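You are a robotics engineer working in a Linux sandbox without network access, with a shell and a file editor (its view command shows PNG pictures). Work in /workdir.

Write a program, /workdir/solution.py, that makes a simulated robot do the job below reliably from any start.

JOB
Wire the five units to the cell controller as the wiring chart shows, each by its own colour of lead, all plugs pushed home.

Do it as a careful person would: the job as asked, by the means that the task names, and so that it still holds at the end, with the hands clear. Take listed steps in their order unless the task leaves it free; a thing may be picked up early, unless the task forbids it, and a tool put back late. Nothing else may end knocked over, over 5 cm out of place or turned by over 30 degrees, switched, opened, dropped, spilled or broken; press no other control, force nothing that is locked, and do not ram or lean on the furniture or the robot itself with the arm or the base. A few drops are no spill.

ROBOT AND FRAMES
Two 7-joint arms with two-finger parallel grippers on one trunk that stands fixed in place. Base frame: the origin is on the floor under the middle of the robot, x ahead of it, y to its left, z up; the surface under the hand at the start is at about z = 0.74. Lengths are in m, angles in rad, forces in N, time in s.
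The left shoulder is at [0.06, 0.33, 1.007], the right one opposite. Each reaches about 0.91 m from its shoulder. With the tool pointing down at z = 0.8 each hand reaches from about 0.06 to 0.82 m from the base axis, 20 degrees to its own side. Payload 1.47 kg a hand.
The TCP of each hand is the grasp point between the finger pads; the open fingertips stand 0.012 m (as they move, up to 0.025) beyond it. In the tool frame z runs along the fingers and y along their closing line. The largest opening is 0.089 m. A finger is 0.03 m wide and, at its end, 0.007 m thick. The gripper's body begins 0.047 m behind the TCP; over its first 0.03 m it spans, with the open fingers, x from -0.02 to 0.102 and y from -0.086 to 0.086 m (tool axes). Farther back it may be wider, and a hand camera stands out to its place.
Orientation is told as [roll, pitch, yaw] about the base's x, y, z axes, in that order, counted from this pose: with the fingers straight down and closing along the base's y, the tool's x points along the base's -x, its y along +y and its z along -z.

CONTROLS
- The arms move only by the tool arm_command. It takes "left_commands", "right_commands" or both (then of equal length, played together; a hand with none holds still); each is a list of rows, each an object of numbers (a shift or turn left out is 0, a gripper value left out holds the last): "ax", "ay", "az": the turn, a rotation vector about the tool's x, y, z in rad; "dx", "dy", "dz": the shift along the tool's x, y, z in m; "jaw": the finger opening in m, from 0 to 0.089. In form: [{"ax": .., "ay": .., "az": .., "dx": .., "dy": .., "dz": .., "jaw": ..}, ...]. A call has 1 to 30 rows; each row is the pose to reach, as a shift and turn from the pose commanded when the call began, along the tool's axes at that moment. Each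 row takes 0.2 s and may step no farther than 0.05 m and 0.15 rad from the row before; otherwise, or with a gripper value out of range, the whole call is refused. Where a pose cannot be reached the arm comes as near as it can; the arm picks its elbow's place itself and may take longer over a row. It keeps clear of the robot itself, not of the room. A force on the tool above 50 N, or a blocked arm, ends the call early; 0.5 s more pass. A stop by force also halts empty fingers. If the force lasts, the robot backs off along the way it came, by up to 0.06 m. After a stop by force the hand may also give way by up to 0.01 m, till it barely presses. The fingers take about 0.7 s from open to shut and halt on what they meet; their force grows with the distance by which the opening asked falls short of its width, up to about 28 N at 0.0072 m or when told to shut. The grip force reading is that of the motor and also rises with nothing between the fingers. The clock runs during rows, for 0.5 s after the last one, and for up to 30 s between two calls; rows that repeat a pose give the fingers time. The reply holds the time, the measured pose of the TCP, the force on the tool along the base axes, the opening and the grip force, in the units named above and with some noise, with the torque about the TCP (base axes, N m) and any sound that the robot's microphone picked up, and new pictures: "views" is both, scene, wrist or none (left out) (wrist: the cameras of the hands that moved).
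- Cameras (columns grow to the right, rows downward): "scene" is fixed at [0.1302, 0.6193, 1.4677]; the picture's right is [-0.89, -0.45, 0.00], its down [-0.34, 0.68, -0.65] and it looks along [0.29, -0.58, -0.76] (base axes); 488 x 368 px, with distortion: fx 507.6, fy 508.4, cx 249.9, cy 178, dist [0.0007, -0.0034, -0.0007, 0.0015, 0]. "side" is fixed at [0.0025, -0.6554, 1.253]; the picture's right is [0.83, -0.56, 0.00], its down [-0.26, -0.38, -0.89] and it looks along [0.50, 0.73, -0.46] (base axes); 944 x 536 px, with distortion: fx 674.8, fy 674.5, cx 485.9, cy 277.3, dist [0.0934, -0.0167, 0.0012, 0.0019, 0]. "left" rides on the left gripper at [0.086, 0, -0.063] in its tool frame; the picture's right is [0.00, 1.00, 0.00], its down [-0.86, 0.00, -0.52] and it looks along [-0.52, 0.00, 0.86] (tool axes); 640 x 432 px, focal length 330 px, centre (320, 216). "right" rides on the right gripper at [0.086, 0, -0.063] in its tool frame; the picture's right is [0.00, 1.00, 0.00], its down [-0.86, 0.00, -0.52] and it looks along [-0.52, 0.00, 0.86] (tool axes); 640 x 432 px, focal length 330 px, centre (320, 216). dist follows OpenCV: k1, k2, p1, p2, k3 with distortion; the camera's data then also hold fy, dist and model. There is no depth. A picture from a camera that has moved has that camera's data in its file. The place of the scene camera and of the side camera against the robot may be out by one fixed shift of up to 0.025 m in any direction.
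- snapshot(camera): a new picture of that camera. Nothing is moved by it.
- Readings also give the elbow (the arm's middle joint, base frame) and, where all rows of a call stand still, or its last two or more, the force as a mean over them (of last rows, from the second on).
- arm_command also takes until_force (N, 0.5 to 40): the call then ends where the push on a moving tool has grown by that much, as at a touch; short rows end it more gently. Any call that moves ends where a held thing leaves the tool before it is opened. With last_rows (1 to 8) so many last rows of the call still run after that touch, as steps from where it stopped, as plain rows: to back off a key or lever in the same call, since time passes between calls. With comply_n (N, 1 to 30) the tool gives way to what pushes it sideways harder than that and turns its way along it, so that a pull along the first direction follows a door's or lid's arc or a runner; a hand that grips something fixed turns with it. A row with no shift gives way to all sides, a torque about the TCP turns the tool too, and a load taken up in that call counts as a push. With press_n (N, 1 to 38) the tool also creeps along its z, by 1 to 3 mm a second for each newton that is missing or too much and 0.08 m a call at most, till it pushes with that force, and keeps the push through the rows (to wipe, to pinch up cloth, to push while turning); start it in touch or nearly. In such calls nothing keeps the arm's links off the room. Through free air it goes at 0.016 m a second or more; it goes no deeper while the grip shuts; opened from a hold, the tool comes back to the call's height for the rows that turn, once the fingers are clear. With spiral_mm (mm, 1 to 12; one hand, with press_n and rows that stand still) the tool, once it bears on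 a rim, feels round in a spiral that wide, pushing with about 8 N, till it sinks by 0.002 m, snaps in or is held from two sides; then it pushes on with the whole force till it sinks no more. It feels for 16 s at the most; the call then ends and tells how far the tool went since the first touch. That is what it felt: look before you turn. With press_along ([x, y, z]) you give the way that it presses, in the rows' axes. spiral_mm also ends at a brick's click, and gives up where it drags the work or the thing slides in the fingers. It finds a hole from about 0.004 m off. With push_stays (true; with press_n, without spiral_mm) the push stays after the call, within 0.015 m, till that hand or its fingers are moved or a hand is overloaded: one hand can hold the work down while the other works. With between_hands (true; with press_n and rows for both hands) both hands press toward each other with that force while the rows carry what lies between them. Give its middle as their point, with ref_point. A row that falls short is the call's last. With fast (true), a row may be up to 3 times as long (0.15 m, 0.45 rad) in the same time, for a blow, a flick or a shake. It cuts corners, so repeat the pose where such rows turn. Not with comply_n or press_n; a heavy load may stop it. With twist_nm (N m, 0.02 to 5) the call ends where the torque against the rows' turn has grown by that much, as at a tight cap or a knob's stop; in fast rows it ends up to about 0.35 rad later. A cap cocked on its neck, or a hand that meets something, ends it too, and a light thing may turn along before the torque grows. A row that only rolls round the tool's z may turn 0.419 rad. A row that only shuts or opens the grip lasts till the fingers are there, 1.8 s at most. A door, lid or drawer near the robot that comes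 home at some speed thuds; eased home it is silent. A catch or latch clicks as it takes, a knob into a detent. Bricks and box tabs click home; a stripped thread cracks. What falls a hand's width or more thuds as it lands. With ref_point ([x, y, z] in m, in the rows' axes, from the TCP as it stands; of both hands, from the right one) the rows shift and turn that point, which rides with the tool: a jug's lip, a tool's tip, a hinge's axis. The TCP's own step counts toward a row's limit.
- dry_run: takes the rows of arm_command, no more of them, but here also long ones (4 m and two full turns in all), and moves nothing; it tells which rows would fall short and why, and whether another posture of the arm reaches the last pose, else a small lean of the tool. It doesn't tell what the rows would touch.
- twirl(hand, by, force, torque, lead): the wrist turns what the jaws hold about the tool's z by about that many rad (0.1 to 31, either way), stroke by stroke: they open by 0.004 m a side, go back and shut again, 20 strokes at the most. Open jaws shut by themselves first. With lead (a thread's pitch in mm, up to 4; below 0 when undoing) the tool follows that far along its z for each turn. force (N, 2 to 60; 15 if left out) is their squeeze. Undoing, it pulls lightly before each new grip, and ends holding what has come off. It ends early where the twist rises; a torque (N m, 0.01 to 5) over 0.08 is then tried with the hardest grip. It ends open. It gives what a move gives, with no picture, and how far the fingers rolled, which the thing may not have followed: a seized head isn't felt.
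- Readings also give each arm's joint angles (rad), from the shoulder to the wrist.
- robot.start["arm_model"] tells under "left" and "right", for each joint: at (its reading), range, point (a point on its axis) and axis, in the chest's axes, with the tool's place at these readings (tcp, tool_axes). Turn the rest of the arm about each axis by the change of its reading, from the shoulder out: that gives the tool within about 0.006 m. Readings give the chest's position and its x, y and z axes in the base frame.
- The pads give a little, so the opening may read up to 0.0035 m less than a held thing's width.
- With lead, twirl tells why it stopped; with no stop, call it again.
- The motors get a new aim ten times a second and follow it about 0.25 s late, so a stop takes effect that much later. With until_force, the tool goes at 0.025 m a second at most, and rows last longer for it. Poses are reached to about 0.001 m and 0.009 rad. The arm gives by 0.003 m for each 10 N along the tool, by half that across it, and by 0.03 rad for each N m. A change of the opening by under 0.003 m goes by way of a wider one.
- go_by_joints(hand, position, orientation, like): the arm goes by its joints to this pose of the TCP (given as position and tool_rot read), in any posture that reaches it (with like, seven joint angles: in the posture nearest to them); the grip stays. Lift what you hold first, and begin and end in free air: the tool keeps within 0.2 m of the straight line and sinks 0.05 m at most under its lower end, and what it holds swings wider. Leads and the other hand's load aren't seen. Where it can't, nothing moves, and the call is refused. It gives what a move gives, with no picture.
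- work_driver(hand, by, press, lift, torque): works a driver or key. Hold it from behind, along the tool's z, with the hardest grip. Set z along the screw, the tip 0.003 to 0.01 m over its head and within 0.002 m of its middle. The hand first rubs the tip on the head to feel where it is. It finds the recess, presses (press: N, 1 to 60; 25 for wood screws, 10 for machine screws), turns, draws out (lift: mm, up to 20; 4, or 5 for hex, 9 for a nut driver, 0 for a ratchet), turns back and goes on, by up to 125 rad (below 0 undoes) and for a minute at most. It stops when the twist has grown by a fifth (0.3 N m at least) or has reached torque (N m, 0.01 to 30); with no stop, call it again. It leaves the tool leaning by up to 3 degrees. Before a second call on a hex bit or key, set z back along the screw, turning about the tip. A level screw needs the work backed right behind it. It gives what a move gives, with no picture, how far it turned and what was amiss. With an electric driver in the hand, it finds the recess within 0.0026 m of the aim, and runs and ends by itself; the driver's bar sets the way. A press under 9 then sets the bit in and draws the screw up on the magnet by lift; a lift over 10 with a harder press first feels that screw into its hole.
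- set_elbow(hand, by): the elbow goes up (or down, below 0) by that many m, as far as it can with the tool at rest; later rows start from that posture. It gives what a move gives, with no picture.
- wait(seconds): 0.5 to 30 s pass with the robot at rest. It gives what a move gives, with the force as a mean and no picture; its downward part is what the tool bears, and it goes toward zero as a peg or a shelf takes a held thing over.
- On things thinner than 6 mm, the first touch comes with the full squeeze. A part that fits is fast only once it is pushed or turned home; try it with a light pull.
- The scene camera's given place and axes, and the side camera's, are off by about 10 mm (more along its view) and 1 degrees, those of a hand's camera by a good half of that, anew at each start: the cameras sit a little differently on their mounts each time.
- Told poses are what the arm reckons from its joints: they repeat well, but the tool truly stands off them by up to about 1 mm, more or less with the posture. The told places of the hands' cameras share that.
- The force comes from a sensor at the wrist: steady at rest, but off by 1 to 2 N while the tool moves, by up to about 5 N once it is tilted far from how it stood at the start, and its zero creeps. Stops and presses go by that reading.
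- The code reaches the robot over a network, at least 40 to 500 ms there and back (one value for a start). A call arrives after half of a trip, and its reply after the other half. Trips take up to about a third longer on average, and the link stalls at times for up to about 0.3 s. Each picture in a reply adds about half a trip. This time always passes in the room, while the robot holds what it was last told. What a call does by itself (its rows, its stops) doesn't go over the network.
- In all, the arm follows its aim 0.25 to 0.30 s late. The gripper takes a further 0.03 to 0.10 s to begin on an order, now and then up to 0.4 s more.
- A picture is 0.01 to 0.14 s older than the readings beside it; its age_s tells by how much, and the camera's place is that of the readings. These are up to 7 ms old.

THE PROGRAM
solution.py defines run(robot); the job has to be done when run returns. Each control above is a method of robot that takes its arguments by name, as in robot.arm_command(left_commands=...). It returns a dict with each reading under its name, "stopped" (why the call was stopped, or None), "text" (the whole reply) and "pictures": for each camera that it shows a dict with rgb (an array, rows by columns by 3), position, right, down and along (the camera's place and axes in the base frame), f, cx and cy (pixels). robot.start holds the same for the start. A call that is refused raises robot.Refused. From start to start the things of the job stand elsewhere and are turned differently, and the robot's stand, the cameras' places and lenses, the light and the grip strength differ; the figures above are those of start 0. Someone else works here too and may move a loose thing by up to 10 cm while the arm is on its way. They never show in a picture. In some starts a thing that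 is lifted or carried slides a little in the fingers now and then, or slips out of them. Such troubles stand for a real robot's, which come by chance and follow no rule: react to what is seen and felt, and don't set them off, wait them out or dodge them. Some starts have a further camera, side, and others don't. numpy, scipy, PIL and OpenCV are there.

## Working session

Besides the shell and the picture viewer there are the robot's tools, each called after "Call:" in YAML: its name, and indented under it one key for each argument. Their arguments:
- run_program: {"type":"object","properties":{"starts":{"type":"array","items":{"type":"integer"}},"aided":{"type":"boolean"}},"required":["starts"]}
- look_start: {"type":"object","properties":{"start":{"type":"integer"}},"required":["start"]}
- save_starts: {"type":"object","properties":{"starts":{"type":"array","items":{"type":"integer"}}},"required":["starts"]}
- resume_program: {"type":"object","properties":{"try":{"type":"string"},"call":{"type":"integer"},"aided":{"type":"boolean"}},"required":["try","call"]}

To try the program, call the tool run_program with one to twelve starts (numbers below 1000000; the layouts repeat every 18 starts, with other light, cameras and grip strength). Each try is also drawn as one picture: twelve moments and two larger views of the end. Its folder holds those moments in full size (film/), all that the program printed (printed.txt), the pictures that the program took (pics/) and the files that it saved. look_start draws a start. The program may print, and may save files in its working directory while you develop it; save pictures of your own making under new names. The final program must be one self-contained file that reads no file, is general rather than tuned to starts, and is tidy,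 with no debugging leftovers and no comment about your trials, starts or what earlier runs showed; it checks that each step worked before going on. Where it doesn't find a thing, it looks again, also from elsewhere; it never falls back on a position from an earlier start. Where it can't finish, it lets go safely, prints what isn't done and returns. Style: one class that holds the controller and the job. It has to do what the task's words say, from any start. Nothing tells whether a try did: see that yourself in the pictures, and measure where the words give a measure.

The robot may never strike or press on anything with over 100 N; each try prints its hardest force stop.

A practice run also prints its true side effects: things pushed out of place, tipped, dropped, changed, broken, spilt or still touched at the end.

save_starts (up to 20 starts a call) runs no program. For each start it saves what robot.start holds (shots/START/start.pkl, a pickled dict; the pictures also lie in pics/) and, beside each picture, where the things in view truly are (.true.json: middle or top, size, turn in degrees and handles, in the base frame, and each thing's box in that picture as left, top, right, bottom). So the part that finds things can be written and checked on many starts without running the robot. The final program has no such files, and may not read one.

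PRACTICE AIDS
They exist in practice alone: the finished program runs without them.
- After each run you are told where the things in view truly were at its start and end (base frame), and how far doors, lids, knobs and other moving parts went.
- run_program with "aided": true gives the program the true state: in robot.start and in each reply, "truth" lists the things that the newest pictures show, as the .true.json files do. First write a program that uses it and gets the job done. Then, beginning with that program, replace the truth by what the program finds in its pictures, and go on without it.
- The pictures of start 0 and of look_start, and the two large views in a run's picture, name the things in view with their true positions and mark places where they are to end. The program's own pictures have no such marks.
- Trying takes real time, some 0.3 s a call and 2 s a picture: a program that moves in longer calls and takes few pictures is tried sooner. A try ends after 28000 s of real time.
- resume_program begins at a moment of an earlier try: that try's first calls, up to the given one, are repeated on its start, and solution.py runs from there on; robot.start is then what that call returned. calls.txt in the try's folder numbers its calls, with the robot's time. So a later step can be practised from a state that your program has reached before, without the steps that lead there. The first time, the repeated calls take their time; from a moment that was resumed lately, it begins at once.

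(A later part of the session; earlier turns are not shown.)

```bash
cd /workdir; cat src/7_job.py src/6_hands.py
```

```text
    # ------------------------------------------------------------------ the job

    def wire(self, lead, grasps):
        """Take a lead by its loose plugs and put them in, the one nearer the middle first."""
        order = sorted(grasps, key=lambda hand: abs(lead.sockets[hand].at[1] - self.middle))
        first, last = order[0], order[-1]
        before = {hand: np.array([self.face - 0.07, lead.sockets[hand].at[1], CARRY_Z, 0, 0, 0]) for hand in grasps}
        waiting = dict(before)
        if first != last:
            waiting[last] = shifted(before[last], y=HANDS[last] * lack(abs(before[last][1] - before[first][1]), 0.24))
        if not self.pick_up(grasps, waiting):
            return
        lifted = {hand: shifted(backed(self.aim[hand], 0.065), y=-0.008 * HANDS[hand] * (first != last))
                  for hand in grasps}
        if self.feel(lifted, 4) and self.feel(waiting, 4):
            if self.insert(first, lead.sockets[first]) and first != last:
                self.move({first: np.r_[self.face - 0.1, before[first][1] + 0.16 * HANDS[first], CLEAR_Z,
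                                        0, 0, 0.3 * HANDS[first]]})
                if self.feel({last: before[last]}, 4):
                    self.insert(last, lead.sockets[last])
        if self.held:
            lead.setbacks += 1
            self.put_back(lead, lifted)

    def push_again(self, lead, hand):
        """Grip a plug that stands proud of its socket, and push it home."""
        socket = lead.sockets[hand]
        socket.pushes += 1
        grasp = Record(plug=socket.plug, pose=np.r_[socket.plug.at - [0.004, 0, 0.004], 0, 0, 0],
                       offset=np.array([-0.004, 0, -0.004]), jaw=CROSSWISE, width=0.0152, lean=0.0)
        self.park(other(hand))
        self.swing(hand, np.r_[self.face - 0.11, grasp.pose[1], SWING_Z, 0, 0, 0])
        if not (self.move({hand: np.r_[grasp.pose[:2], CLEAR_Z, 0, 0, 0]}, jaw=grasp.jaw) and self.take(hand, grasp)):
            self.let_go(hand)
        elif not (self.push_in(hand, socket, 3) or self.insert(hand, socket)):
            self.put_back(lead, {hand: self.aim[hand]})

    def put_back(self, lead, lifted):
        """Lay down the plugs that did not go in: where they came from, or else within reach of the other end."""
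        for hand in [hand for hand in self.held if not self.holds(hand)]:
            self.let_go(hand)
        goals = {hand: lifted[hand] for hand in self.held}
        for hand in goals:
            if other(hand) not in goals:
                self.park(other(hand))
            if lead.sockets[other(hand)].filled:
                spots = self.rate_spots(lead, hand, self.aim[hand][:2], self.far_end(lead, hand))
                spot = self.best_spot(hand, self.held[hand], spots)
                goals[hand] = self.bringing(hand, spot.at + 0.06 * UP, spot.angles)
        if goals:
            self.feel(goals, 4)
        for hand in goals:
            self.set_down(hand)

    def shift(self, lead, grasps, spot):
        """Move one plug of a lead to a spot, carrying it just over the other plugs."""
        (hand, grasp), = grasps.items()
        lead.setbacks += 0.5
        if self.pick_up(grasps, {hand: np.r_[spot.at, spot.angles]}):
            if self.feel({hand: backed(self.aim[hand], 0.022)}, 4):
                self.feel({hand: self.bringing(hand, spot.at + 0.02 * UP, spot.angles)}, 3)
            self.set_down(hand)

    def roles(self, lead):
        """The loose plugs of a lead, by the hands that are to put them in."""
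        hands = [hand for hand, socket in lead.sockets.items() if not socket.filled]
        if len(hands) > len(lead.loose) == 1 and np.sin(lead.loose[0].heading) < 0:
            hands.reverse()
        return dict(zip(hands, lead.loose))

    def far_end(self, lead, role):
        """Where the cable ends that leaves the plug of a role."""
        plugs, socket = self.roles(lead), lead.sockets[other(role)]
        if socket.filled:
            return socket.at[:2] - [0.07, 0]
        if other(role) in plugs:
            return plugs[other(role)].at[:2]
        points = np.r_[lead.trace, [plugs[role].at - 0.1 * turn(*plugs[role].pose[3:])[:, 0]]]
        return points[np.linalg.norm(points - plugs[role].at, axis=1).argmax(), :2]

    def plan(self, lead):
        """The next step for a lead: to wire it if that is easy, else to move a plug so that it will be."""
        plugs = self.roles(lead)
        grasps = {hand: best for hand, plug in plugs.items() for best in self.side_grasps(hand, lead, plug)[:1]}
        if len(grasps) + lead.anchored == 2:
            hanging = self.obstacles(lead).hanging
            troubles = [grasp.cost + 0.5 * self.tangle(hand, lead, grasp.plug.at[None, :2], hanging)[0]
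                        for hand, grasp in grasps.items()]
            apart = lead.anchored or grasps["left"].pose[1] - grasps["right"].pose[1] > 0.28
            if apart and max(troubles) < min(0.25 + 0.25 * lead.setbacks, 0.59):
                return functools.partial(self.wire, lead, grasps)
        options = []
        for role, plug in plugs.items():
            spots = self.rate_spots(lead, role, plug.at[:2], self.far_end(lead, role))
            for hand in HANDS:
                for grasp in self.side_grasps(hand, lead, plug)[:1] + self.end_grasps(hand, lead, plug):
                    spot = self.best_spot(hand, grasp, spots)
                    options.append((grasp.cost + spot.cost + 0.2 * (hand != role), {hand: grasp}, spot))
        if options:
            return functools.partial(self.shift, lead, *min(options, key=lambda option: option[0])[1:])
        return None

    def hang(self, lead):
        """The loop in which a lead will hang once it is wired, seen from above."""
        left, right = [socket.at[1] for socket in lead.sockets.values()]
        across = np.cos(np.linspace(0, np.pi, 400))
        depth = np.sqrt(lack((left - right) ** 2, (0.93 * LEAD_SPAN) ** 2)) / 2
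        return np.c_[self.face - depth * (1 - np.abs(across) ** 2.5) ** 0.4, (left + right + (left - right) * across) / 2]

    def best_order(self, leads):
        """The order of wiring in which the fewest leads are lifted from under others or get hung over."""
        tangles = {(earlier.colour, later.colour, hand):
                   self.tangle(hand, later, plug.at[None, :2], self.hang(earlier))[0]
                   for earlier in self.leads for later in leads for hand, plug in self.roles(later).items()}

        def cost(order):
            total, wired = 0.0, [lead.colour for lead in self.leads if all(lead is not each for each in leads)]
            for rank, lead in enumerate(order):
                left, right = [min(0.6, max([0] + [tangles.get((colour, lead.colour, hand), 0) for colour in wired]))
                               for hand in HANDS]
                total += left + right + 3 * left * right
                total += 0.5 * sum((lead.colour, earlier.colour) in self.crossings for earlier in order[:rank])
                urgency = (0.5 * (lead.anchored or lead is self.in_work) - 0.4 * lack(1.5, lead.setbacks)
                           + 0.3 * np.mean([plug.at[0] for plug in lead.loose] or [0]))
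                total += rank * urgency
                wired.append(lead.colour)
            return total

        return min(itertools.permutations(leads), key=cost)

    def next_step(self):
        """The step for the lead that comes first in the best order, or for the next one that can be taken."""
        for lead in self.leads:
            for hand, socket in lead.sockets.items():
                if socket.filled and socket.proud and socket.pushes < 2:
                    return functools.partial(self.push_again, lead, hand)
        for lead in self.best_order(self.unwired()):
            step = self.plan(lead)
            if step:
                self.in_work = lead
                return step
        return None

    def unwired(self):
        return [lead for lead in self.leads if not all(socket.filled for socket in lead.sockets.values())]

    def work(self):
        for hand, side in HANDS.items():
            self.swing(hand, np.array([0.36, 0.22 * side, 1.0, 0, 0, 0]))
        self.read_chart(self.survey())
        for _ in range(ROUNDS):
            self.look()
            step = self.next_step()
            if not step:
                break
            step()

    def run(self):
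        """Do the job. Whatever comes of it, end with empty hands and tell what is not done."""
        try:
            self.work()
        except (Stuck, self.robot.Refused) as trouble:
            print(f"Stopped: {trouble}.")
            for hand in list(self.held):
                self.set_down(hand)
        if not self.leads:
            print("Not done: no lead is wired.")
        elif self.unwired():
            print("Not done: these leads are not wired:", ", ".join(lead.colour for lead in self.unwired()))
        else:
            print("All leads are wired as the chart shows.")
    # -------------------------------------------------------------- grasping

    def box_gap(self, pose, jaw):
        """How far the gripper keeps from the boxes, from what stands on them and from the plugs in them."""
        points = pose[:3] + gripper_skin(jaw) @ tool_axes(pose).T
        gaps = []
        for socket in self.sockets:
            x, y, z = (points - socket.at * [1, 1, 0] - TABLE * UP).T
            blocks = (CONTROLLER if socket.is_port else UNIT) + SEATED_PLUG * int(socket.filled)
            gaps += [np.max([front - x, np.abs(y) - half, z - top], 0).min() for front, half, top in blocks]
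        return min(gaps)

    @staticmethod
    def wrist_gap(hand, tips, angles):
        """How far the wrist keeps from the ends of its reach and of its twist, with the fingertips at these places."""
        arm = tips + WRIST * turn(*angles)[:, 2] - SHOULDER * [1, HANDS[hand], 1]
        distance = np.linalg.norm(arm, axis=-1)
        twist = HANDS[hand] * (angles[2] - np.arctan2(arm[..., 1], arm[..., 0]))
        return np.min([distance - REACH[0], REACH[1] - distance, 0.06 * (twist - TWIST[0]), 0.06 * (TWIST[1] - twist)], 0)

    def rated(self, hand, lead, grasps):
        """Those grasps that can be made, each with the trouble that it may give added to its cost."""
        obstacles = self.obstacles(lead)
        possible = []
        for grasp in grasps:
            grasp.pose[:3] -= tool_axes(grasp.pose) @ grasp.offset
            gap, reach = self.box_gap(grasp.pose, grasp.jaw), self.wrist_gap(hand, grasp.pose[:3], grasp.pose[3:])

            def beneath(points):
                local = (points - grasp.pose[:3]) @ turn(0, 0, grasp.pose[5])
                return (np.abs(local[:, :2]) < [0.017, grasp.jaw / 2 + 0.009]).all(1).sum() > 2

            grasp.cost += 60 * lack(gap, 0.003) + 8 * lack(reach, 0.01)
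            grasp.cost += 0.6 * beneath(obstacles.hanging) + 0.45 * beneath(obstacles.plugs)
            grasp.cost += abs(grasp.pose[3]) * beneath(obstacles.lying)
            grasp.cost += 0.15 * max(0, abs(HANDS[hand] * grasp.pose[5] - 1.3) - 1.5)
            grasp.cost += 0.35 * sum(jaw == grasp.jaw and np.linalg.norm(grasp.plug.at - place) < 0.015
                                     for place, jaw in self.misses)
            if gap > -0.004 and reach > 0:
                possible.append(grasp)
        return sorted(possible, key=lambda grasp: grasp.cost)

    def side_grasps(self, hand, lead, plug):
        """The ways to take a plug by its sides, as it is held to be put in; the best comes first."""
        grasps = []
        for roll in np.radians([0, 5, -5, 9, -9, 13, -13, 16, -16, 19, -19, 22, -22]):
            floor = max(0.0052, 0.018 * abs(np.sin(roll))) + 0.015 * abs(np.sin(plug.pitch))
            depth = min(0.004, (plug.at[2] - TABLE - floor) / np.cos(roll))
            grasps.append(Record(plug=plug, pose=np.r_[plug.at, roll, plug.pitch, outward(hand, plug.heading)],
                                 offset=np.array([-0.004, 0, -depth]), jaw=CROSSWISE, width=0.0152, lean=0.0,
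                                 cost=abs(roll) * (1 + plug.flat) + max(0, abs(plug.pitch) - 0.15)))
        return self.rated(hand, lead, grasps)

    def end_grasps(self, hand, lead, plug):
        """The ways to pinch a plug's body lengthwise, above its pin and sleeve; that fits close to the boxes."""
        yaw = HANDS[hand] * ((HANDS[hand] * plug.heading + np.pi / 2 + 0.6) % np.pi - 0.6)
        roll = -plug.pitch * np.sin(plug.heading - yaw)
        return self.rated(hand, lead, [
            Record(plug=plug, pose=np.r_[plug.at, roll, lean, yaw], jaw=LENGTHWISE, width=0.03, lean=lean,
                   offset=np.array([-aside, 0, 0.0064 if plug.flat else 0.0046]),
                   cost=0.1 + 0.4 * plug.flat + 5 * aside + 0.05 * lean)
            for lean, aside in [(0.35, 0), (-0.35, 0), (-0.35, 0.003), (-0.35, 0.006), (-0.35, 0.009), (-0.35, 0.012)]])

    def park(self, hand):
        """Take an empty hand out of the other's way."""
        self.move({hand: np.r_[self.face - 0.1, self.middle + 0.5 * HANDS[hand], 0.95, 0, 0, 0.8 * HANDS[hand]]})

    def pick_up(self, grasps, goals):
        """Look at plugs from close by and grip them, coming from over the poses that they are to be brought to.

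        True if all are held; else the hands are empty and raised.
        """
        if len(grasps) == 1:
            self.park(other(*grasps))
        for hand in sorted(goals, key=lambda hand: HANDS[hand] * (self.middle - goals[hand][1])):
            self.swing(hand, np.r_[min(goals[hand][0], self.face - 0.11), goals[hand][1], SWING_Z, 0, 0, goals[hand][5]])
        hovers = {hand: backed(grasp.pose, 0.085) for hand, grasp in grasps.items()}
        above = {hand: np.r_[hover[:2], CLEAR_Z, hover[3:]] for hand, hover in hovers.items()}
        if self.move(above, jaw=max(grasp.jaw for grasp in grasps.values())) and self.move(hovers, rest=1):
            failed = [hand for hand, grasp in grasps.items() if not self.second_look(hand, grasp)]
        else:
            failed = list(grasps)
        for hand in sorted(grasps, key=lambda hand: -grasps[hand].cost):
            if not failed and not self.take(hand, grasps[hand]):
                failed.append(hand)
        self.misses += [(grasps[hand].plug.at, grasps[hand].jaw) for hand in failed]
        for hand, grasp in grasps.items() if failed else ():
            self.let_go(hand, grasp.jaw)
        return not failed

    def second_look(self, hand, grasp):
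        """Set a grasp right by a picture from above it. False if the plug is no longer there."""
        old = grasp.plug
        plug = fit_plug([self.painted(self.view(hand))], old.colour, old.flat, old.pose, [0.005, 0.005, 0, 0, 0, 0.2])
        if not (plug and plug.match > 0.65 and np.linalg.norm(plug.at - old.at) < 0.008):
            return False
        pose = np.r_[plug.at, grasp.pose[3:5], grasp.pose[5] + plug.heading - old.heading]
        grasp.pose = shifted(pose, *(-tool_axes(pose) @ grasp.offset))
        return True

    def take(self, hand, grasp):
        """Go down round a plug and grip it. True if it is held."""
        over = shifted(backed(grasp.pose, 0.004), z=0.01)
        if self.move({hand: shifted(over, z=0.024)}) and self.settle(hand, over, touch=6):
            self.feel({hand: shifted(grasp.pose, z=-0.002 * abs(np.sin(grasp.pose[3])))}, 3.5, step=0.004)
            short = self.pose(hand)[2] - grasp.pose[2]
            if short < 0.003 and abs(self.grip(hand, SHUT) - grasp.width) < 0.0027:
                grasp.offset = grasp.offset + [0, 0, short - 0.0005]
                self.held[hand] = grasp
                return True
        return False

    def let_go(self, hand, jaw=CROSSWISE):
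        """Open a hand a little and raise it clear of the leads and boxes."""
        self.held.pop(hand, None)
        self.grip(hand, jaw)
        if self.aim[hand][2] < CARRY_Z:
            self.move({hand: backed(self.aim[hand], CARRY_Z - self.aim[hand][2])})
        if self.aim[hand][2] < CLEAR_Z:
            self.move({hand: shifted(self.aim[hand], -0.01, 0, CLEAR_Z - self.aim[hand][2])})

    def bringing(self, hand, point, angles=(0, 0, 0)):
        """The pose in which a hand has the middle of its plug at a point."""
        pose = np.r_[point, angles]
        return shifted(pose, *(-tool_axes(pose) @ self.held[hand].offset))

    def set_down(self, hand):
        """Lower the held plug onto the table and let go of it."""
        grasp = self.held[hand]
        if self.holds(hand):
            pose = self.aim[hand]
            drop = (pose[:3] + tool_axes(pose) @ grasp.offset)[2] - TABLE - PLUG_HALF[2]
            self.feel({hand: shifted(pose, z=-max(0, drop - 0.012))}, 4)
            self.feel({hand: shifted(pose, z=0.0005 - drop)}, 2.5, step=0.004)
        self.let_go(hand, grasp.jaw)

    # ------------------------------------------------- where to lay a plug down

    def tangle(self, hand, lead, spots, hanging):
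        """How much hanging cables would hinder a hand that takes its plug from these spots to its socket."""
        hanging = hanging[::3]
        x, y = (hanging[:, :2] - spots[:, None]).transpose(2, 0, 1)
        passed = (np.abs(x) < 0.015) & (y * HANDS[hand] < 0)
        detour = (passed * HANDS[hand] * (hanging[:, 1] - lead.sockets[hand].at[1])).max(1, initial=0)
        return 14 * lack(clearance(hanging, spots), 0.035) + 12 * lack(0.06, detour)

    def awkwardness(self, hand, lead, spots):
        """How hard it would be for a hand to take its plug from these spots of the table and put it in."""
        obstacles = self.obstacles(lead)
        x, y = spots.T
        from_boxes = np.hypot(self.face - x, lack(0.33, np.abs(y - self.middle)))
        from_edges = np.min([x - self.edge, y - self.ends[0], self.ends[1] - y], 0)
        from_cables = clearance(obstacles.lying, spots)
        reach = self.wrist_gap(hand, np.c_[spots, np.full(len(spots), TABLE)], (0, 0, HANDS[hand] * np.pi / 2))
        return (self.tangle(hand, lead, spots, obstacles.hanging) + 25 * lack(clearance(obstacles.plugs, spots), 0.03)
                + 10 * lack(from_cables, 0.011) + 2 * lack(from_cables, 0.022) + 12 * lack(from_boxes, 0.062)
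                + 25 * lack(from_edges, 0.03) + 12 * lack(reach, 0.02))

    def rate_spots(self, lead, role, here, far):
        """Spots for the plug that a role's hand is to put in, the headings there and what each would cost.

        The plug is carried straight from here, and draws a loose far end along.
        """
        spots = np.mgrid[-0.25:-0.064:0.005, -0.62:0.62:0.01].reshape(2, -1).T + [self.face, self.middle]
        path = np.linspace(here, spots, 9)[1:]
        ends = np.tile(far, (len(spots), 1))
        if lead.sockets[other(role)].filled:
            span = np.linalg.norm(spots - far, axis=1)
            cost = 10 * lack(span, 0.2) + 30 * lack(0.3, span)
        else:
            for place in path:
                span = np.linalg.norm(place - ends, axis=1) + 1e-9
                ends = ends + (place - ends) * (lack(LEAD_SPAN, span) / span)[:, None]
            along = (here - far) / np.linalg.norm(here - far)
            cost = 5 * lack(span, LEAD_SPAN - 0.015) + np.abs((ends - far) @ [[0.4 * along[0], -12 * along[1]],
                                                                             [0.4 * along[1], 12 * along[0]]]).sum(1)
            cost += np.mean([self.awkwardness(other(role), lead, ends + jitter)
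                             for jitter in ([0.005, 0.01], [-0.005, -0.01])], 0)
        headings = np.arctan2(*(spots - ends).T[::-1])
        cost += 2 * self.awkwardness(role, lead, spots) + np.linalg.norm((spots - here) * [1.5, 0.4], axis=1)
        cost += 20 * lack(clearance(self.obstacles(lead).hanging, path).min(0), 0.025)
        cost += 0.5 * lack(0.4, np.abs(outward(role, headings) - HANDS[role] * np.pi / 2))
        cost += np.linalg.norm(spots - here, axis=1) < 0.015
        return Record(at=np.c_[spots, np.full(len(spots), TABLE + PLUG_HALF[2])], headings=headings, cost=cost)

    def best_spot(self, hand, grasp, spots):
        """The best of the spots for a plug that is held in this way."""
        turns = (spots.headings - grasp.plug.heading + np.pi) % (2 * np.pi) - np.pi
        yaws = HANDS[hand] * np.clip(HANDS[hand] * (grasp.pose[5] + turns), -0.5, 5.0)
        path = np.linspace(grasp.plug.at, spots.at, 9)[1:]
        reach = self.wrist_gap(hand, path, (0, grasp.lean, grasp.pose[5]))
        cost = spots.cost + 30 * lack(reach[-1], 0.015) + 60 * lack(reach.min(0), 0)
        best = cost.argmin()
        return Record(at=spots.at[best], angles=(0, grasp.lean, yaws[best]), cost=cost[best])

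    # ------------------------------------------------------------- inserting

    def press(self, hand, force, **options):
        """Push toward the boxes with a force, the hand otherwise at rest. True if something snaps."""
        along = tool_axes(self.aim[hand])[0].tolist()
        rows = {hand + "_commands": self.rows(hand, [self.aim[hand]] * 8)}
        self.state = self.robot.arm_command(**rows, press_n=force, press_along=along, **options)
        self.aim[hand] = self.pose(hand)
        return "snap" in str(self.state.get("heard"))

    def is_fast(self, hand):
        """Whether the held plug stays in its socket under a light pull."""
        before = self.pose(hand)[0]
        self.move({hand: shifted(self.aim[hand], -0.007)}, touch=3.5, step=0.002)
        return bool(self.state["stopped"]) and self.holds(hand) and before - self.pose(hand)[0] < 0.003

    def push_in(self, hand, socket, spiral):
        """Push the held plug home from right before its socket and let go. If it does not hold, draw it back."""
        home = self.bringing(hand, seat(socket))
        self.move({hand: home}, touch=5, step=0.008)
        snapped = self.press(hand, 17, spiral_mm=spiral)
        deep = self.pose(hand)[0] > home[0] - 0.003
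        socket.filled = (snapped or deep) and self.is_fast(hand)
        if socket.filled:
            self.let_go(hand)
        else:
            self.move({hand: np.r_[home[0] - 0.024, self.aim[hand][1:]]}, step=0.01)
        return socket.filled

    def insert(self, hand, socket):
        """Bring the held plug to its socket and put it in. True if it is home; else it is raised again."""
        ready = shifted(self.bringing(hand, seat(socket)), -0.024)
        for spiral in (5, 8):
            if not (self.feel({hand: ready}, 6) and self.settle(hand, ready) and self.holds(hand)):
                break
            if self.push_in(hand, socket, spiral):
                return True
        self.feel({hand: np.r_[self.face - 0.07, self.aim[hand][1], CARRY_Z, 0, 0, 0]}, 6)
        return False
```

```bash
cd /workdir; cat src/0_head.py src/1_vision.py
```

```text
"""Wire five units to the cell controller as the wiring chart shows."""
import functools
import itertools
from types import SimpleNamespace as Record

import cv2
import numpy as np
from scipy import ndimage
from scipy.optimize import least_squares, linear_sum_assignment
from scipy.spatial import cKDTree
from scipy.spatial.transform import Rotation

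# A hand's pose is [x, y, z, roll, pitch, yaw] of the point between its fingertips.
HANDS = {"left": 1, "right": -1}
TIP = 0.0245                    # fingertips beyond the TCP, with the jaws nearly shut
WRIST = 0.2715                  # wrist behind the fingertips
SHOULDER = np.array([0.06, 0.33, 1.007])
REACH = (0.205, 0.715)          # wrist from shoulder
TWIST = (-0.75, 5.7)            # a hand's outward yaw against its arm
POSTURE = np.array([1.4, -0.9, -1.2, 2.25, -0.8, 1.35, -2.5])   # elbow out, which gives the wrist room to turn
OPEN, LENGTHWISE, CROSSWISE, SHUT = 0.089, 0.04, 0.022, 0.0

TABLE = 0.74
SOCKET_Z = TABLE + 0.04
CARRY_Z = TABLE + 0.085
CLEAR_Z = TABLE + 0.14
SWING_Z = TABLE + 0.22
LEAD_SPAN = 0.43                # from plug to plug, stretched out
PLUG_HALF = np.array([0.015, 0.0075, 0.0075])
UP = np.array([0.0, 0.0, 1.0])
ROUNDS = 30

# Each colour of lead as chroma() gives it against the table.
TONES = {"red": (0.56, 0.32), "yellow": (0.06, 0.60), "green": (-0.50, 0.03), "blue": (-0.27, -0.54),
         "white": (-0.062, -0.112)}
CELL = 0.002                    # the map of the table
LEVELS = (0.003, 0.009, 0.015, 0.021, 0.027, 0.033, 0.039)

# Poses from which the left hand's camera looks; all but the first count from the middle of the boxes' front.
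OVERVIEWS = [(0.40, 0.14, 1.03, 0, -0.68, 0), (0.32, 0.22, 0.97, 0, -0.2, 0)]
CLOSE_UPS = [(-0.10, 0.15, 0.90, 0, -0.25, 0.6), (-0.10, 0.19, 0.90, 0, -0.25, -0.4),
             (-0.09, 0.13, 0.87, 0, -0.4, 0), (-0.09, 0.24, 0.87, 0, -0.4, 0)]
CHART_LOOKS = [(-0.10, 0.13, 1.03, 0, -0.75, 0), (-0.08, 0.20, 0.95, 0, -0.45, 0)]
LOOKOUTS = [(-0.04, 0.14, 0.95, 0, 0.45, 0.1), (-0.14, 0.32, 0.97, 0, 0.25, 0.25), (-0.23, 0.16, 0.93, 0, -0.1, 0)]

# Blocks round a socket: their front from the socket's, their half width and their top over the table.
CONTROLLER = [(0, 0.031, 0.092)]
UNIT = [(0, 0.031, 0.07), (0.004, 0.026, 0.087), (0.013, 0.02, 0.115)]
SEATED_PLUG = [(-0.042, 0.008, 0.048)]

# The gripper's half width, at heights over its fingertips, with the jaws around a plug.
GRIPPER = np.array([(0.0195, 0.0), (0.026, 0.02), (0.0375, 0.055), (0.058, 0.064), (0.063, 0.068), (0.063, 0.11)])


class Stuck(Exception):
    """The job cannot be carried on."""


def turn(roll, pitch, yaw):
    return Rotation.from_euler("xyz", [roll, pitch, yaw]).as_matrix()


def tool_axes(pose):
    return turn(*pose[3:]) * [-1, 1, -1]


def other(hand):
    return "left" if hand == "right" else "right"


def outward(hand, heading):
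    """A heading as the yaw that this hand comes to by turning outward."""
    return HANDS[hand] * ((HANDS[hand] * heading + 1.2) % (2 * np.pi) - 1.2)


def backed(pose, distance):
    """A pose drawn back along the fingers."""
    return shifted(pose, *(-distance * tool_axes(pose)[:, 2]))


def shifted(pose, x=0.0, y=0.0, z=0.0):
    return pose + [x, y, z, 0, 0, 0]


def seat(socket):
    """Where the middle of a plug is when it is home in a socket."""
    return socket.at - [PLUG_HALF[0], 0, 0]


@functools.lru_cache(None)
def gripper_skin(jaw):
    """Points on the gripper and its camera, in tool axes from between the fingertips."""
    heights = np.arange(0, 0.11, 0.004)
    widths = np.interp(heights, GRIPPER[:, 1], GRIPPER[:, 0]) + (jaw - CROSSWISE) / 2
    sides = [(x * (0.015 if h < 0.055 else 0.02), y * w, -h)
             for w, h in zip(widths, heights) for x in (-1, 0, 1) for y in (-1, 1)]
    camera = [(x, y, -0.0715) for x in (0.06, 0.08, 0.102) for y in (-0.03, 0, 0.03)]
    return np.array(sides + camera)


def clearance(points, spots):
    """How far spots of the table are from the nearest of some points."""
    return cKDTree(np.r_[points[:, :2], [[9.0, 9.0]]]).query(spots[..., :2])[0]


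def lack(room, wanted):
    return np.maximum(wanted - room, 0)


def project(view, points):
    """Pixel coordinates of points given in the base frame."""
    seen = (points - view.at) @ view.axes
    return view.f * seen[..., :2] / np.maximum(seen[..., 2:], 1e-3) + view.centre


def cast(view, pixels, axis, value):
    """Where the rays through pixels meet the plane on which that coordinate has that value."""
    flat = (np.asarray(pixels, float) - view.centre) / view.f
    rays = np.concatenate([flat, np.ones_like(flat[..., :1])], -1) @ view.axes.T
    return view.at + rays * ((value - view.at[axis]) / rays[..., axis, None])


def sample(image, pixels):
    pixels = pixels.astype(np.float32)
    return cv2.remap(image, pixels[..., 0], pixels[..., 1], cv2.INTER_LINEAR,
                     borderMode=cv2.BORDER_REPLICATE)


def in_frame(view, pixels):
    height, width = view.rgb.shape[:2]
    return ((pixels >= 0) & (pixels <= [width - 1, height - 1])).all(-1)


def face_grid(half_width, half_height, step):
    """Offsets that cover a patch of a box's front, as the robot reads it."""
    across, down = round(half_width / step), round(half_height / step)
    z, y = np.mgrid[down:-down - 1:-1, across:-across - 1:-1] * step
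    return np.dstack([0 * y, y, z])


@functools.lru_cache(None)
def socket_stencil(flat, blur_across, blur_down):
    """A socket's hole and printed outline at 0.5 mm a pixel; the blurs are in 0.1 mm."""
    down, across = np.abs(np.mgrid[-118:119, -128:129]) * 0.1
    hole = (across < 6.7) & (down < 4.7) if flat else np.hypot(across, down) < 3.25
    outline = np.abs(np.maximum(across - 10.3, down - 9.1)) < 0.3
    drawn = 1 - np.maximum(hole, 0.8 * outline).astype(np.float32)
    return cv2.GaussianBlur(drawn, (0, 0), blur_across, sigmaY=blur_down)[3::5, 3::5].copy()


def match_socket(view, near, scale=1.0):
    """The best match of a socket on the upright plane through a point."""
    step = 0.0005
    best = Record(score=0.0)
    pixels = project(view, near + scale * face_grid(0.0165, 0.0155, step))
    if not in_frame(view, pixels[[0, 0, -1, -1], [0, -1, 0, -1]]).all():
        return best
    patch = sample(view.grey, pixels)
    middle = np.array(patch.shape) // 2
    spans = [np.linalg.norm(pixels[tuple(middle + d)] - pixels[tuple(middle)]) for d in ([0, 1], [1, 0])]
    blurs = [int(np.clip(round(3.5 / span), 1, 30)) for span in spans]
    for flat in (False, True):
        scores = cv2.matchTemplate(patch, socket_stencil(flat, *blurs), cv2.TM_CCOEFF_NORMED)
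        _, score, _, (i, j) = cv2.minMaxLoc(scores)
        if 0 < min(i, j) and max(i, j) < len(scores) - 1 and score > best.score:
            offset = [k - len(scores) // 2 + (a - c) / (2 * (a - 2 * b + c) - 1e-9)
                      for k, (a, b, c) in ((i, scores[j, i - 1:i + 2]), (j, scores[j - 1:j + 2, i]))]
            best = Record(score=score, flat=flat, view=view,
                          pixel=project(view, near - scale * step * np.r_[0, offset]))
    return best


def find_sockets(view):
    """All sockets that a view shows."""
    bright = np.log(view.grey + 8)
    found = []
    for size in (1.3, 2.6, 5.0):
        spot = cv2.GaussianBlur(bright, (0, 0), 2 * size) - cv2.GaussianBlur(bright, (0, 0), size)
        peaks = np.argwhere((spot == cv2.dilate(spot, np.ones((7, 7)))) & (spot > 0.06))
        for point in cast(view, peaks[:, ::-1], 2, SOCKET_Z):
            if view.at[0] + 0.05 < point[0] < 0.8 and abs(point[1]) < 0.8 and match_socket(view, point).score > 0.55:
                found += [match_socket(view, point, scale) for scale in (0.88, 0.94, 1.0, 1.06, 1.13)]
    kept = []
    for socket in sorted(found, key=lambda socket: -socket.score):
        if socket.score > 0.8 and all(np.linalg.norm(socket.pixel - known.pixel) > 10 for known in kept):
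            kept.append(socket)
    return kept


def find_bars(picture):
    """The left and right ends of the chart's coloured bars in an upright picture."""
    tone, brightness = chroma(picture, np.median(picture, (0, 1)))
    depth = np.linalg.norm(tone, axis=2)
    bars = {}
    for colour, full in TONES.items():
        shown = (tone @ full > 0.85 * depth * np.linalg.norm(full)) & (depth > 0.3) & (brightness > 0.25)
        count, pieces, stats, _ = cv2.connectedComponentsWithStats(shown.astype(np.uint8))
        if colour != "white" and count > 1 and stats[1:, cv2.CC_STAT_WIDTH].max() > 80:
            rows, columns = np.nonzero(pieces == 1 + stats[1:, cv2.CC_STAT_WIDTH].argmax())
            ends = [columns.min(), columns.max()]
            bars[colour] = np.c_[ends, np.polyval(np.polyfit(columns, rows, 1), ends)]
    return bars


def word_shape(ink):
    """A word cut out along its letters' extent, and scaled so that the product of two words is their likeness."""
    rows, columns = [np.flatnonzero(profile > share * profile.max())
                     for profile, share in ((ink.mean(1), 0.45), (ink.max(0), 0.5))]
    if min(len(rows), len(columns)) < 4:
        return np.zeros(96 * 16)
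    word = cv2.resize(ink[rows[0]:rows[-1] + 1, columns[0]:columns[-1] + 1], (96, 16), interpolation=cv2.INTER_AREA)
    word = cv2.GaussianBlur(word, (0, 0), 1.2)
    word = (word - word.mean(1, keepdims=True)).ravel()
    return word / (np.linalg.norm(word) + 1e-9)


def unit_name(views, socket):
    """The word that is printed over a unit's socket, from the views that show it largest."""
    points = socket.at + 0.019 * UP + face_grid(0.0275, 0.0075, 0.00025)
    patches = []
    for view in views:
        pixels = project(view, points)
        if in_frame(view, pixels).all():
            patch = sample(view.grey, pixels)
            paper = np.percentile(patch, 80, axis=0)
            if paper.min() > 0.45 * paper.max():
                area = cv2.contourArea(pixels[[0, 0, -1, -1], [0, -1, -1, 0]].astype(np.float32))
                patches.append((area, lack(patch, np.percentile(patch, 70, axis=1, keepdims=True)).astype(np.float32)))
    patches.sort(key=lambda patch: -patch[0])
    return sum((word_shape(ink) for _, ink in patches[:3]), np.zeros(96 * 16)) / max(1, len(patches[:3]))


def chart_readings(view, near):
    """The ways to read a chart that stands near a point: its rows' colours, and the word at the end of each."""
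    pixels = project(view, near + face_grid(0.5, 0.19, 0.001))
    bars = find_bars(sample(view.rgb, pixels).astype(np.float32))
    if len(bars) < len(TONES) - 1:
        return
    for white_row in range(len(TONES)):
        colours = sorted(bars, key=lambda colour: bars[colour][:, 1].mean())
        colours.insert(white_row, "white")
        places = np.array([[(end, colours.index(colour)) for colour in bars for end in (0.0, 1.0)]])
        ends = np.vstack(list(bars.values()))
        layout = cv2.findHomography(places, ends)[0]
        if layout is None or np.abs(cv2.perspectiveTransform(places, layout) - ends).max() > 4:
            continue
        words = []
        for row in range(len(colours)):
            badge = np.dstack(np.meshgrid(np.linspace(1.03, 1.67, 190), row + np.linspace(-0.52, 0.18, 40)))
            patch = sample(view.grey, sample(pixels.astype(np.float32), cv2.perspectiveTransform(badge, layout)))
            words.append(word_shape(lack(np.percentile(patch, 30), patch).astype(np.float32)))
        yield colours, np.array(words)


def chroma(rgb, reference):
    """The hue and depth of colours against a reference, as points in a plane, and their brightness."""
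    shares = rgb / reference
    brightness = shares.mean(-1)
    plane = np.array([[0.707, 0.408], [-0.707, 0.408], [0, -0.816]], np.float32)
    return shares @ plane / (brightness[..., None] + 0.05), brightness


def grown(mask, radius):
    disc = cv2.getStructuringElement(cv2.MORPH_ELLIPSE, (2 * radius + 1,) * 2)
    return cv2.dilate(mask.astype(np.uint8), disc) > 0


def count_pieces(mask):
    return (cv2.connectedComponentsWithStats(mask.astype(np.uint8))[2][1:, cv2.CC_STAT_AREA] > 7).sum()


def ring(x, radius):
    angles = np.arange(8) * np.pi / 4
    return np.c_[np.full(8, x), radius * np.cos(angles), radius * np.sin(angles)]


@functools.lru_cache(None)
def plug_solids(flat):
    """Corner points of a plug's body and sleeve, and of the room that its pin and cable take up."""
    corners = np.array([(x, y, z) for x in (-1, 1) for y in (-1, 1) for z in (-1, 1)])
    body = np.vstack([corners * (PLUG_HALF - 0.0012 * (1 - axis)) for axis in np.eye(3)])
    sleeve = np.vstack([ring(-0.015, 0.0045), ring(-0.0255, 0.003)])
    pin = corners * ([0.0075, 0.007, 0.005] if flat else [0.006, 0.004, 0.004]) + [0.0215, 0, 0]
    cable = np.vstack([ring(-0.024, 0.0045), ring(-0.045, 0.016)])
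    return body, sleeve, pin, cable


def outside(view, solid, pixels):
    """How many pixels these pixels lie outside the outline of a convex solid."""
    outline = project(view, solid)
    outline = outline[cv2.convexHull(outline.astype(np.float32), returnPoints=False)[:, 0]]
    edges = np.roll(outline, -1, 0) - outline
    normals = edges[:, ::-1] * [1, -1] / (np.linalg.norm(edges, axis=1, keepdims=True) + 1e-9)
    return (pixels @ normals.T - (outline * normals).sum(1)).max(1)


def placed_solids(flat, pose):
    """A plug's solids at [x, y, z, roll, pitch, heading]."""
    axes = turn(*pose[3:])
    return [pose[:3] + solid @ axes.T for solid in plug_solids(flat)]


def plug_patch(view, colour, flat, pose):
    """The pixels of a view that tell about a plug near that pose, and how much of its colour they hold."""
    body, sleeve, pin, cable = placed_solids(flat, pose)
    distance = (pose[:3] - view.at) @ view.axes[:, 2]
    if distance < 0.06 or not in_frame(view, project(view, pose[:3])):
        return None
    margin = 0.004 * view.f / distance + 1
    outline = project(view, np.vstack([body, sleeve]))
    low, high = (outline.min(0) - margin).astype(int), (outline.max(0) + margin).astype(int) + 1
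    pixels = np.mgrid[low[0]:high[0], low[1]:high[1]].reshape(2, -1).T
    pixels = pixels[in_frame(view, pixels)]
    from_body = outside(view, body, pixels)
    near = np.minimum(from_body, outside(view, sleeve, pixels)) < margin
    unsure = outside(view, cable, pixels) < 0
    if colour == "white":
        unsure |= outside(view, pin, pixels) < 1
    known = view.known[colour][pixels[:, 1], pixels[:, 0]]
    if known[from_body < 0].mean() < 0.3:
        return None
    pixels = pixels[near & known & ~(unsure & (from_body > -1))]
    return Record(view=view, pixels=pixels, cover=view.cover[colour][pixels[:, 1], pixels[:, 0]],
                  shown=known[from_body < 0].mean())


def fit_plug(views, colour, flat, guess, spread):
    """Fit a plug's outline to views. The spread tells how far each number of its pose may be off."""
    spread = np.array(spread, float)
    free = spread > 0
    steps = np.zeros(free.sum())

    def pose_at(steps):
        pose = np.array(guess, float)
        pose[free] += steps * spread[free]
        return pose

    def drawn(patch, solids):
        distance = np.minimum(*[outside(patch.view, solid, patch.pixels) for solid in solids[:2]])
        return np.clip(0.5 - distance / 2.5, 0, 1)

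    def misfit(steps):
        solids = placed_solids(flat, pose_at(steps))
        return np.concatenate([drawn(patch, solids) - patch.cover for patch in patches] + [steps])

    for _ in range(3):
        patches = list(filter(None, [plug_patch(view, colour, flat, pose_at(steps)) for view in views]))
        if not patches:
            return None
        for _ in range(4):
            errors = misfit(steps)
            slopes = np.array([(misfit(steps + nudge) - errors) / 0.02 for nudge in 0.02 * np.eye(len(steps))])
            steps = steps - np.linalg.solve(slopes @ slopes.T, slopes @ errors)
    pose = pose_at(steps)
    pairs = np.hstack([[drawn(patch, placed_solids(flat, pose)), patch.cover] for patch in patches])
    return Record(colour=colour, flat=flat, at=pose[:3], pitch=pose[4], heading=pose[5], pose=pose,
                  match=pairs.min(0).sum() / (pairs.max(0).sum() + 1e-9), views=len(patches),
                  shown=max(patch.shown for patch in patches))


def tail_shown(views, plug):
    """How clearly the views show a cable leaving the back of a plug."""
    angles = np.linspace(-0.6, 0.6, 25)
    arcs = [[(-0.02 - r * np.cos(a), r * np.sin(a), -0.002) for a in angles] for r in (0.012, 0.018, 0.024)]
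    points = plug.at + np.array(arcs) @ turn(*plug.pose[3:]).T
    marks = []
    for view in views:
        pixels = project(view, points)
        if in_frame(view, pixels).all():
            marks.append(sample(view.cover[plug.colour], pixels).max(1).mean())
    return np.mean(marks) if marks else 0.0


@functools.lru_cache(None)
def plug_filters():
    """Filters that take the mean over a plug's body on the map of the table, with their headings."""
    x, y = np.mgrid[-10:11, -10:11] * CELL
    filters = []
    for heading in np.arange(12) * np.pi / 12:
        along, across = x * np.cos(heading) + y * np.sin(heading), y * np.cos(heading) - x * np.sin(heading)
        inside = np.clip((0.0148 - np.abs(along)) / CELL, 0, 1) * np.clip((0.0073 - np.abs(across)) / CELL, 0, 1)
        filters.append((heading, (inside / inside.sum()).astype(np.float32)))
    return filters
```

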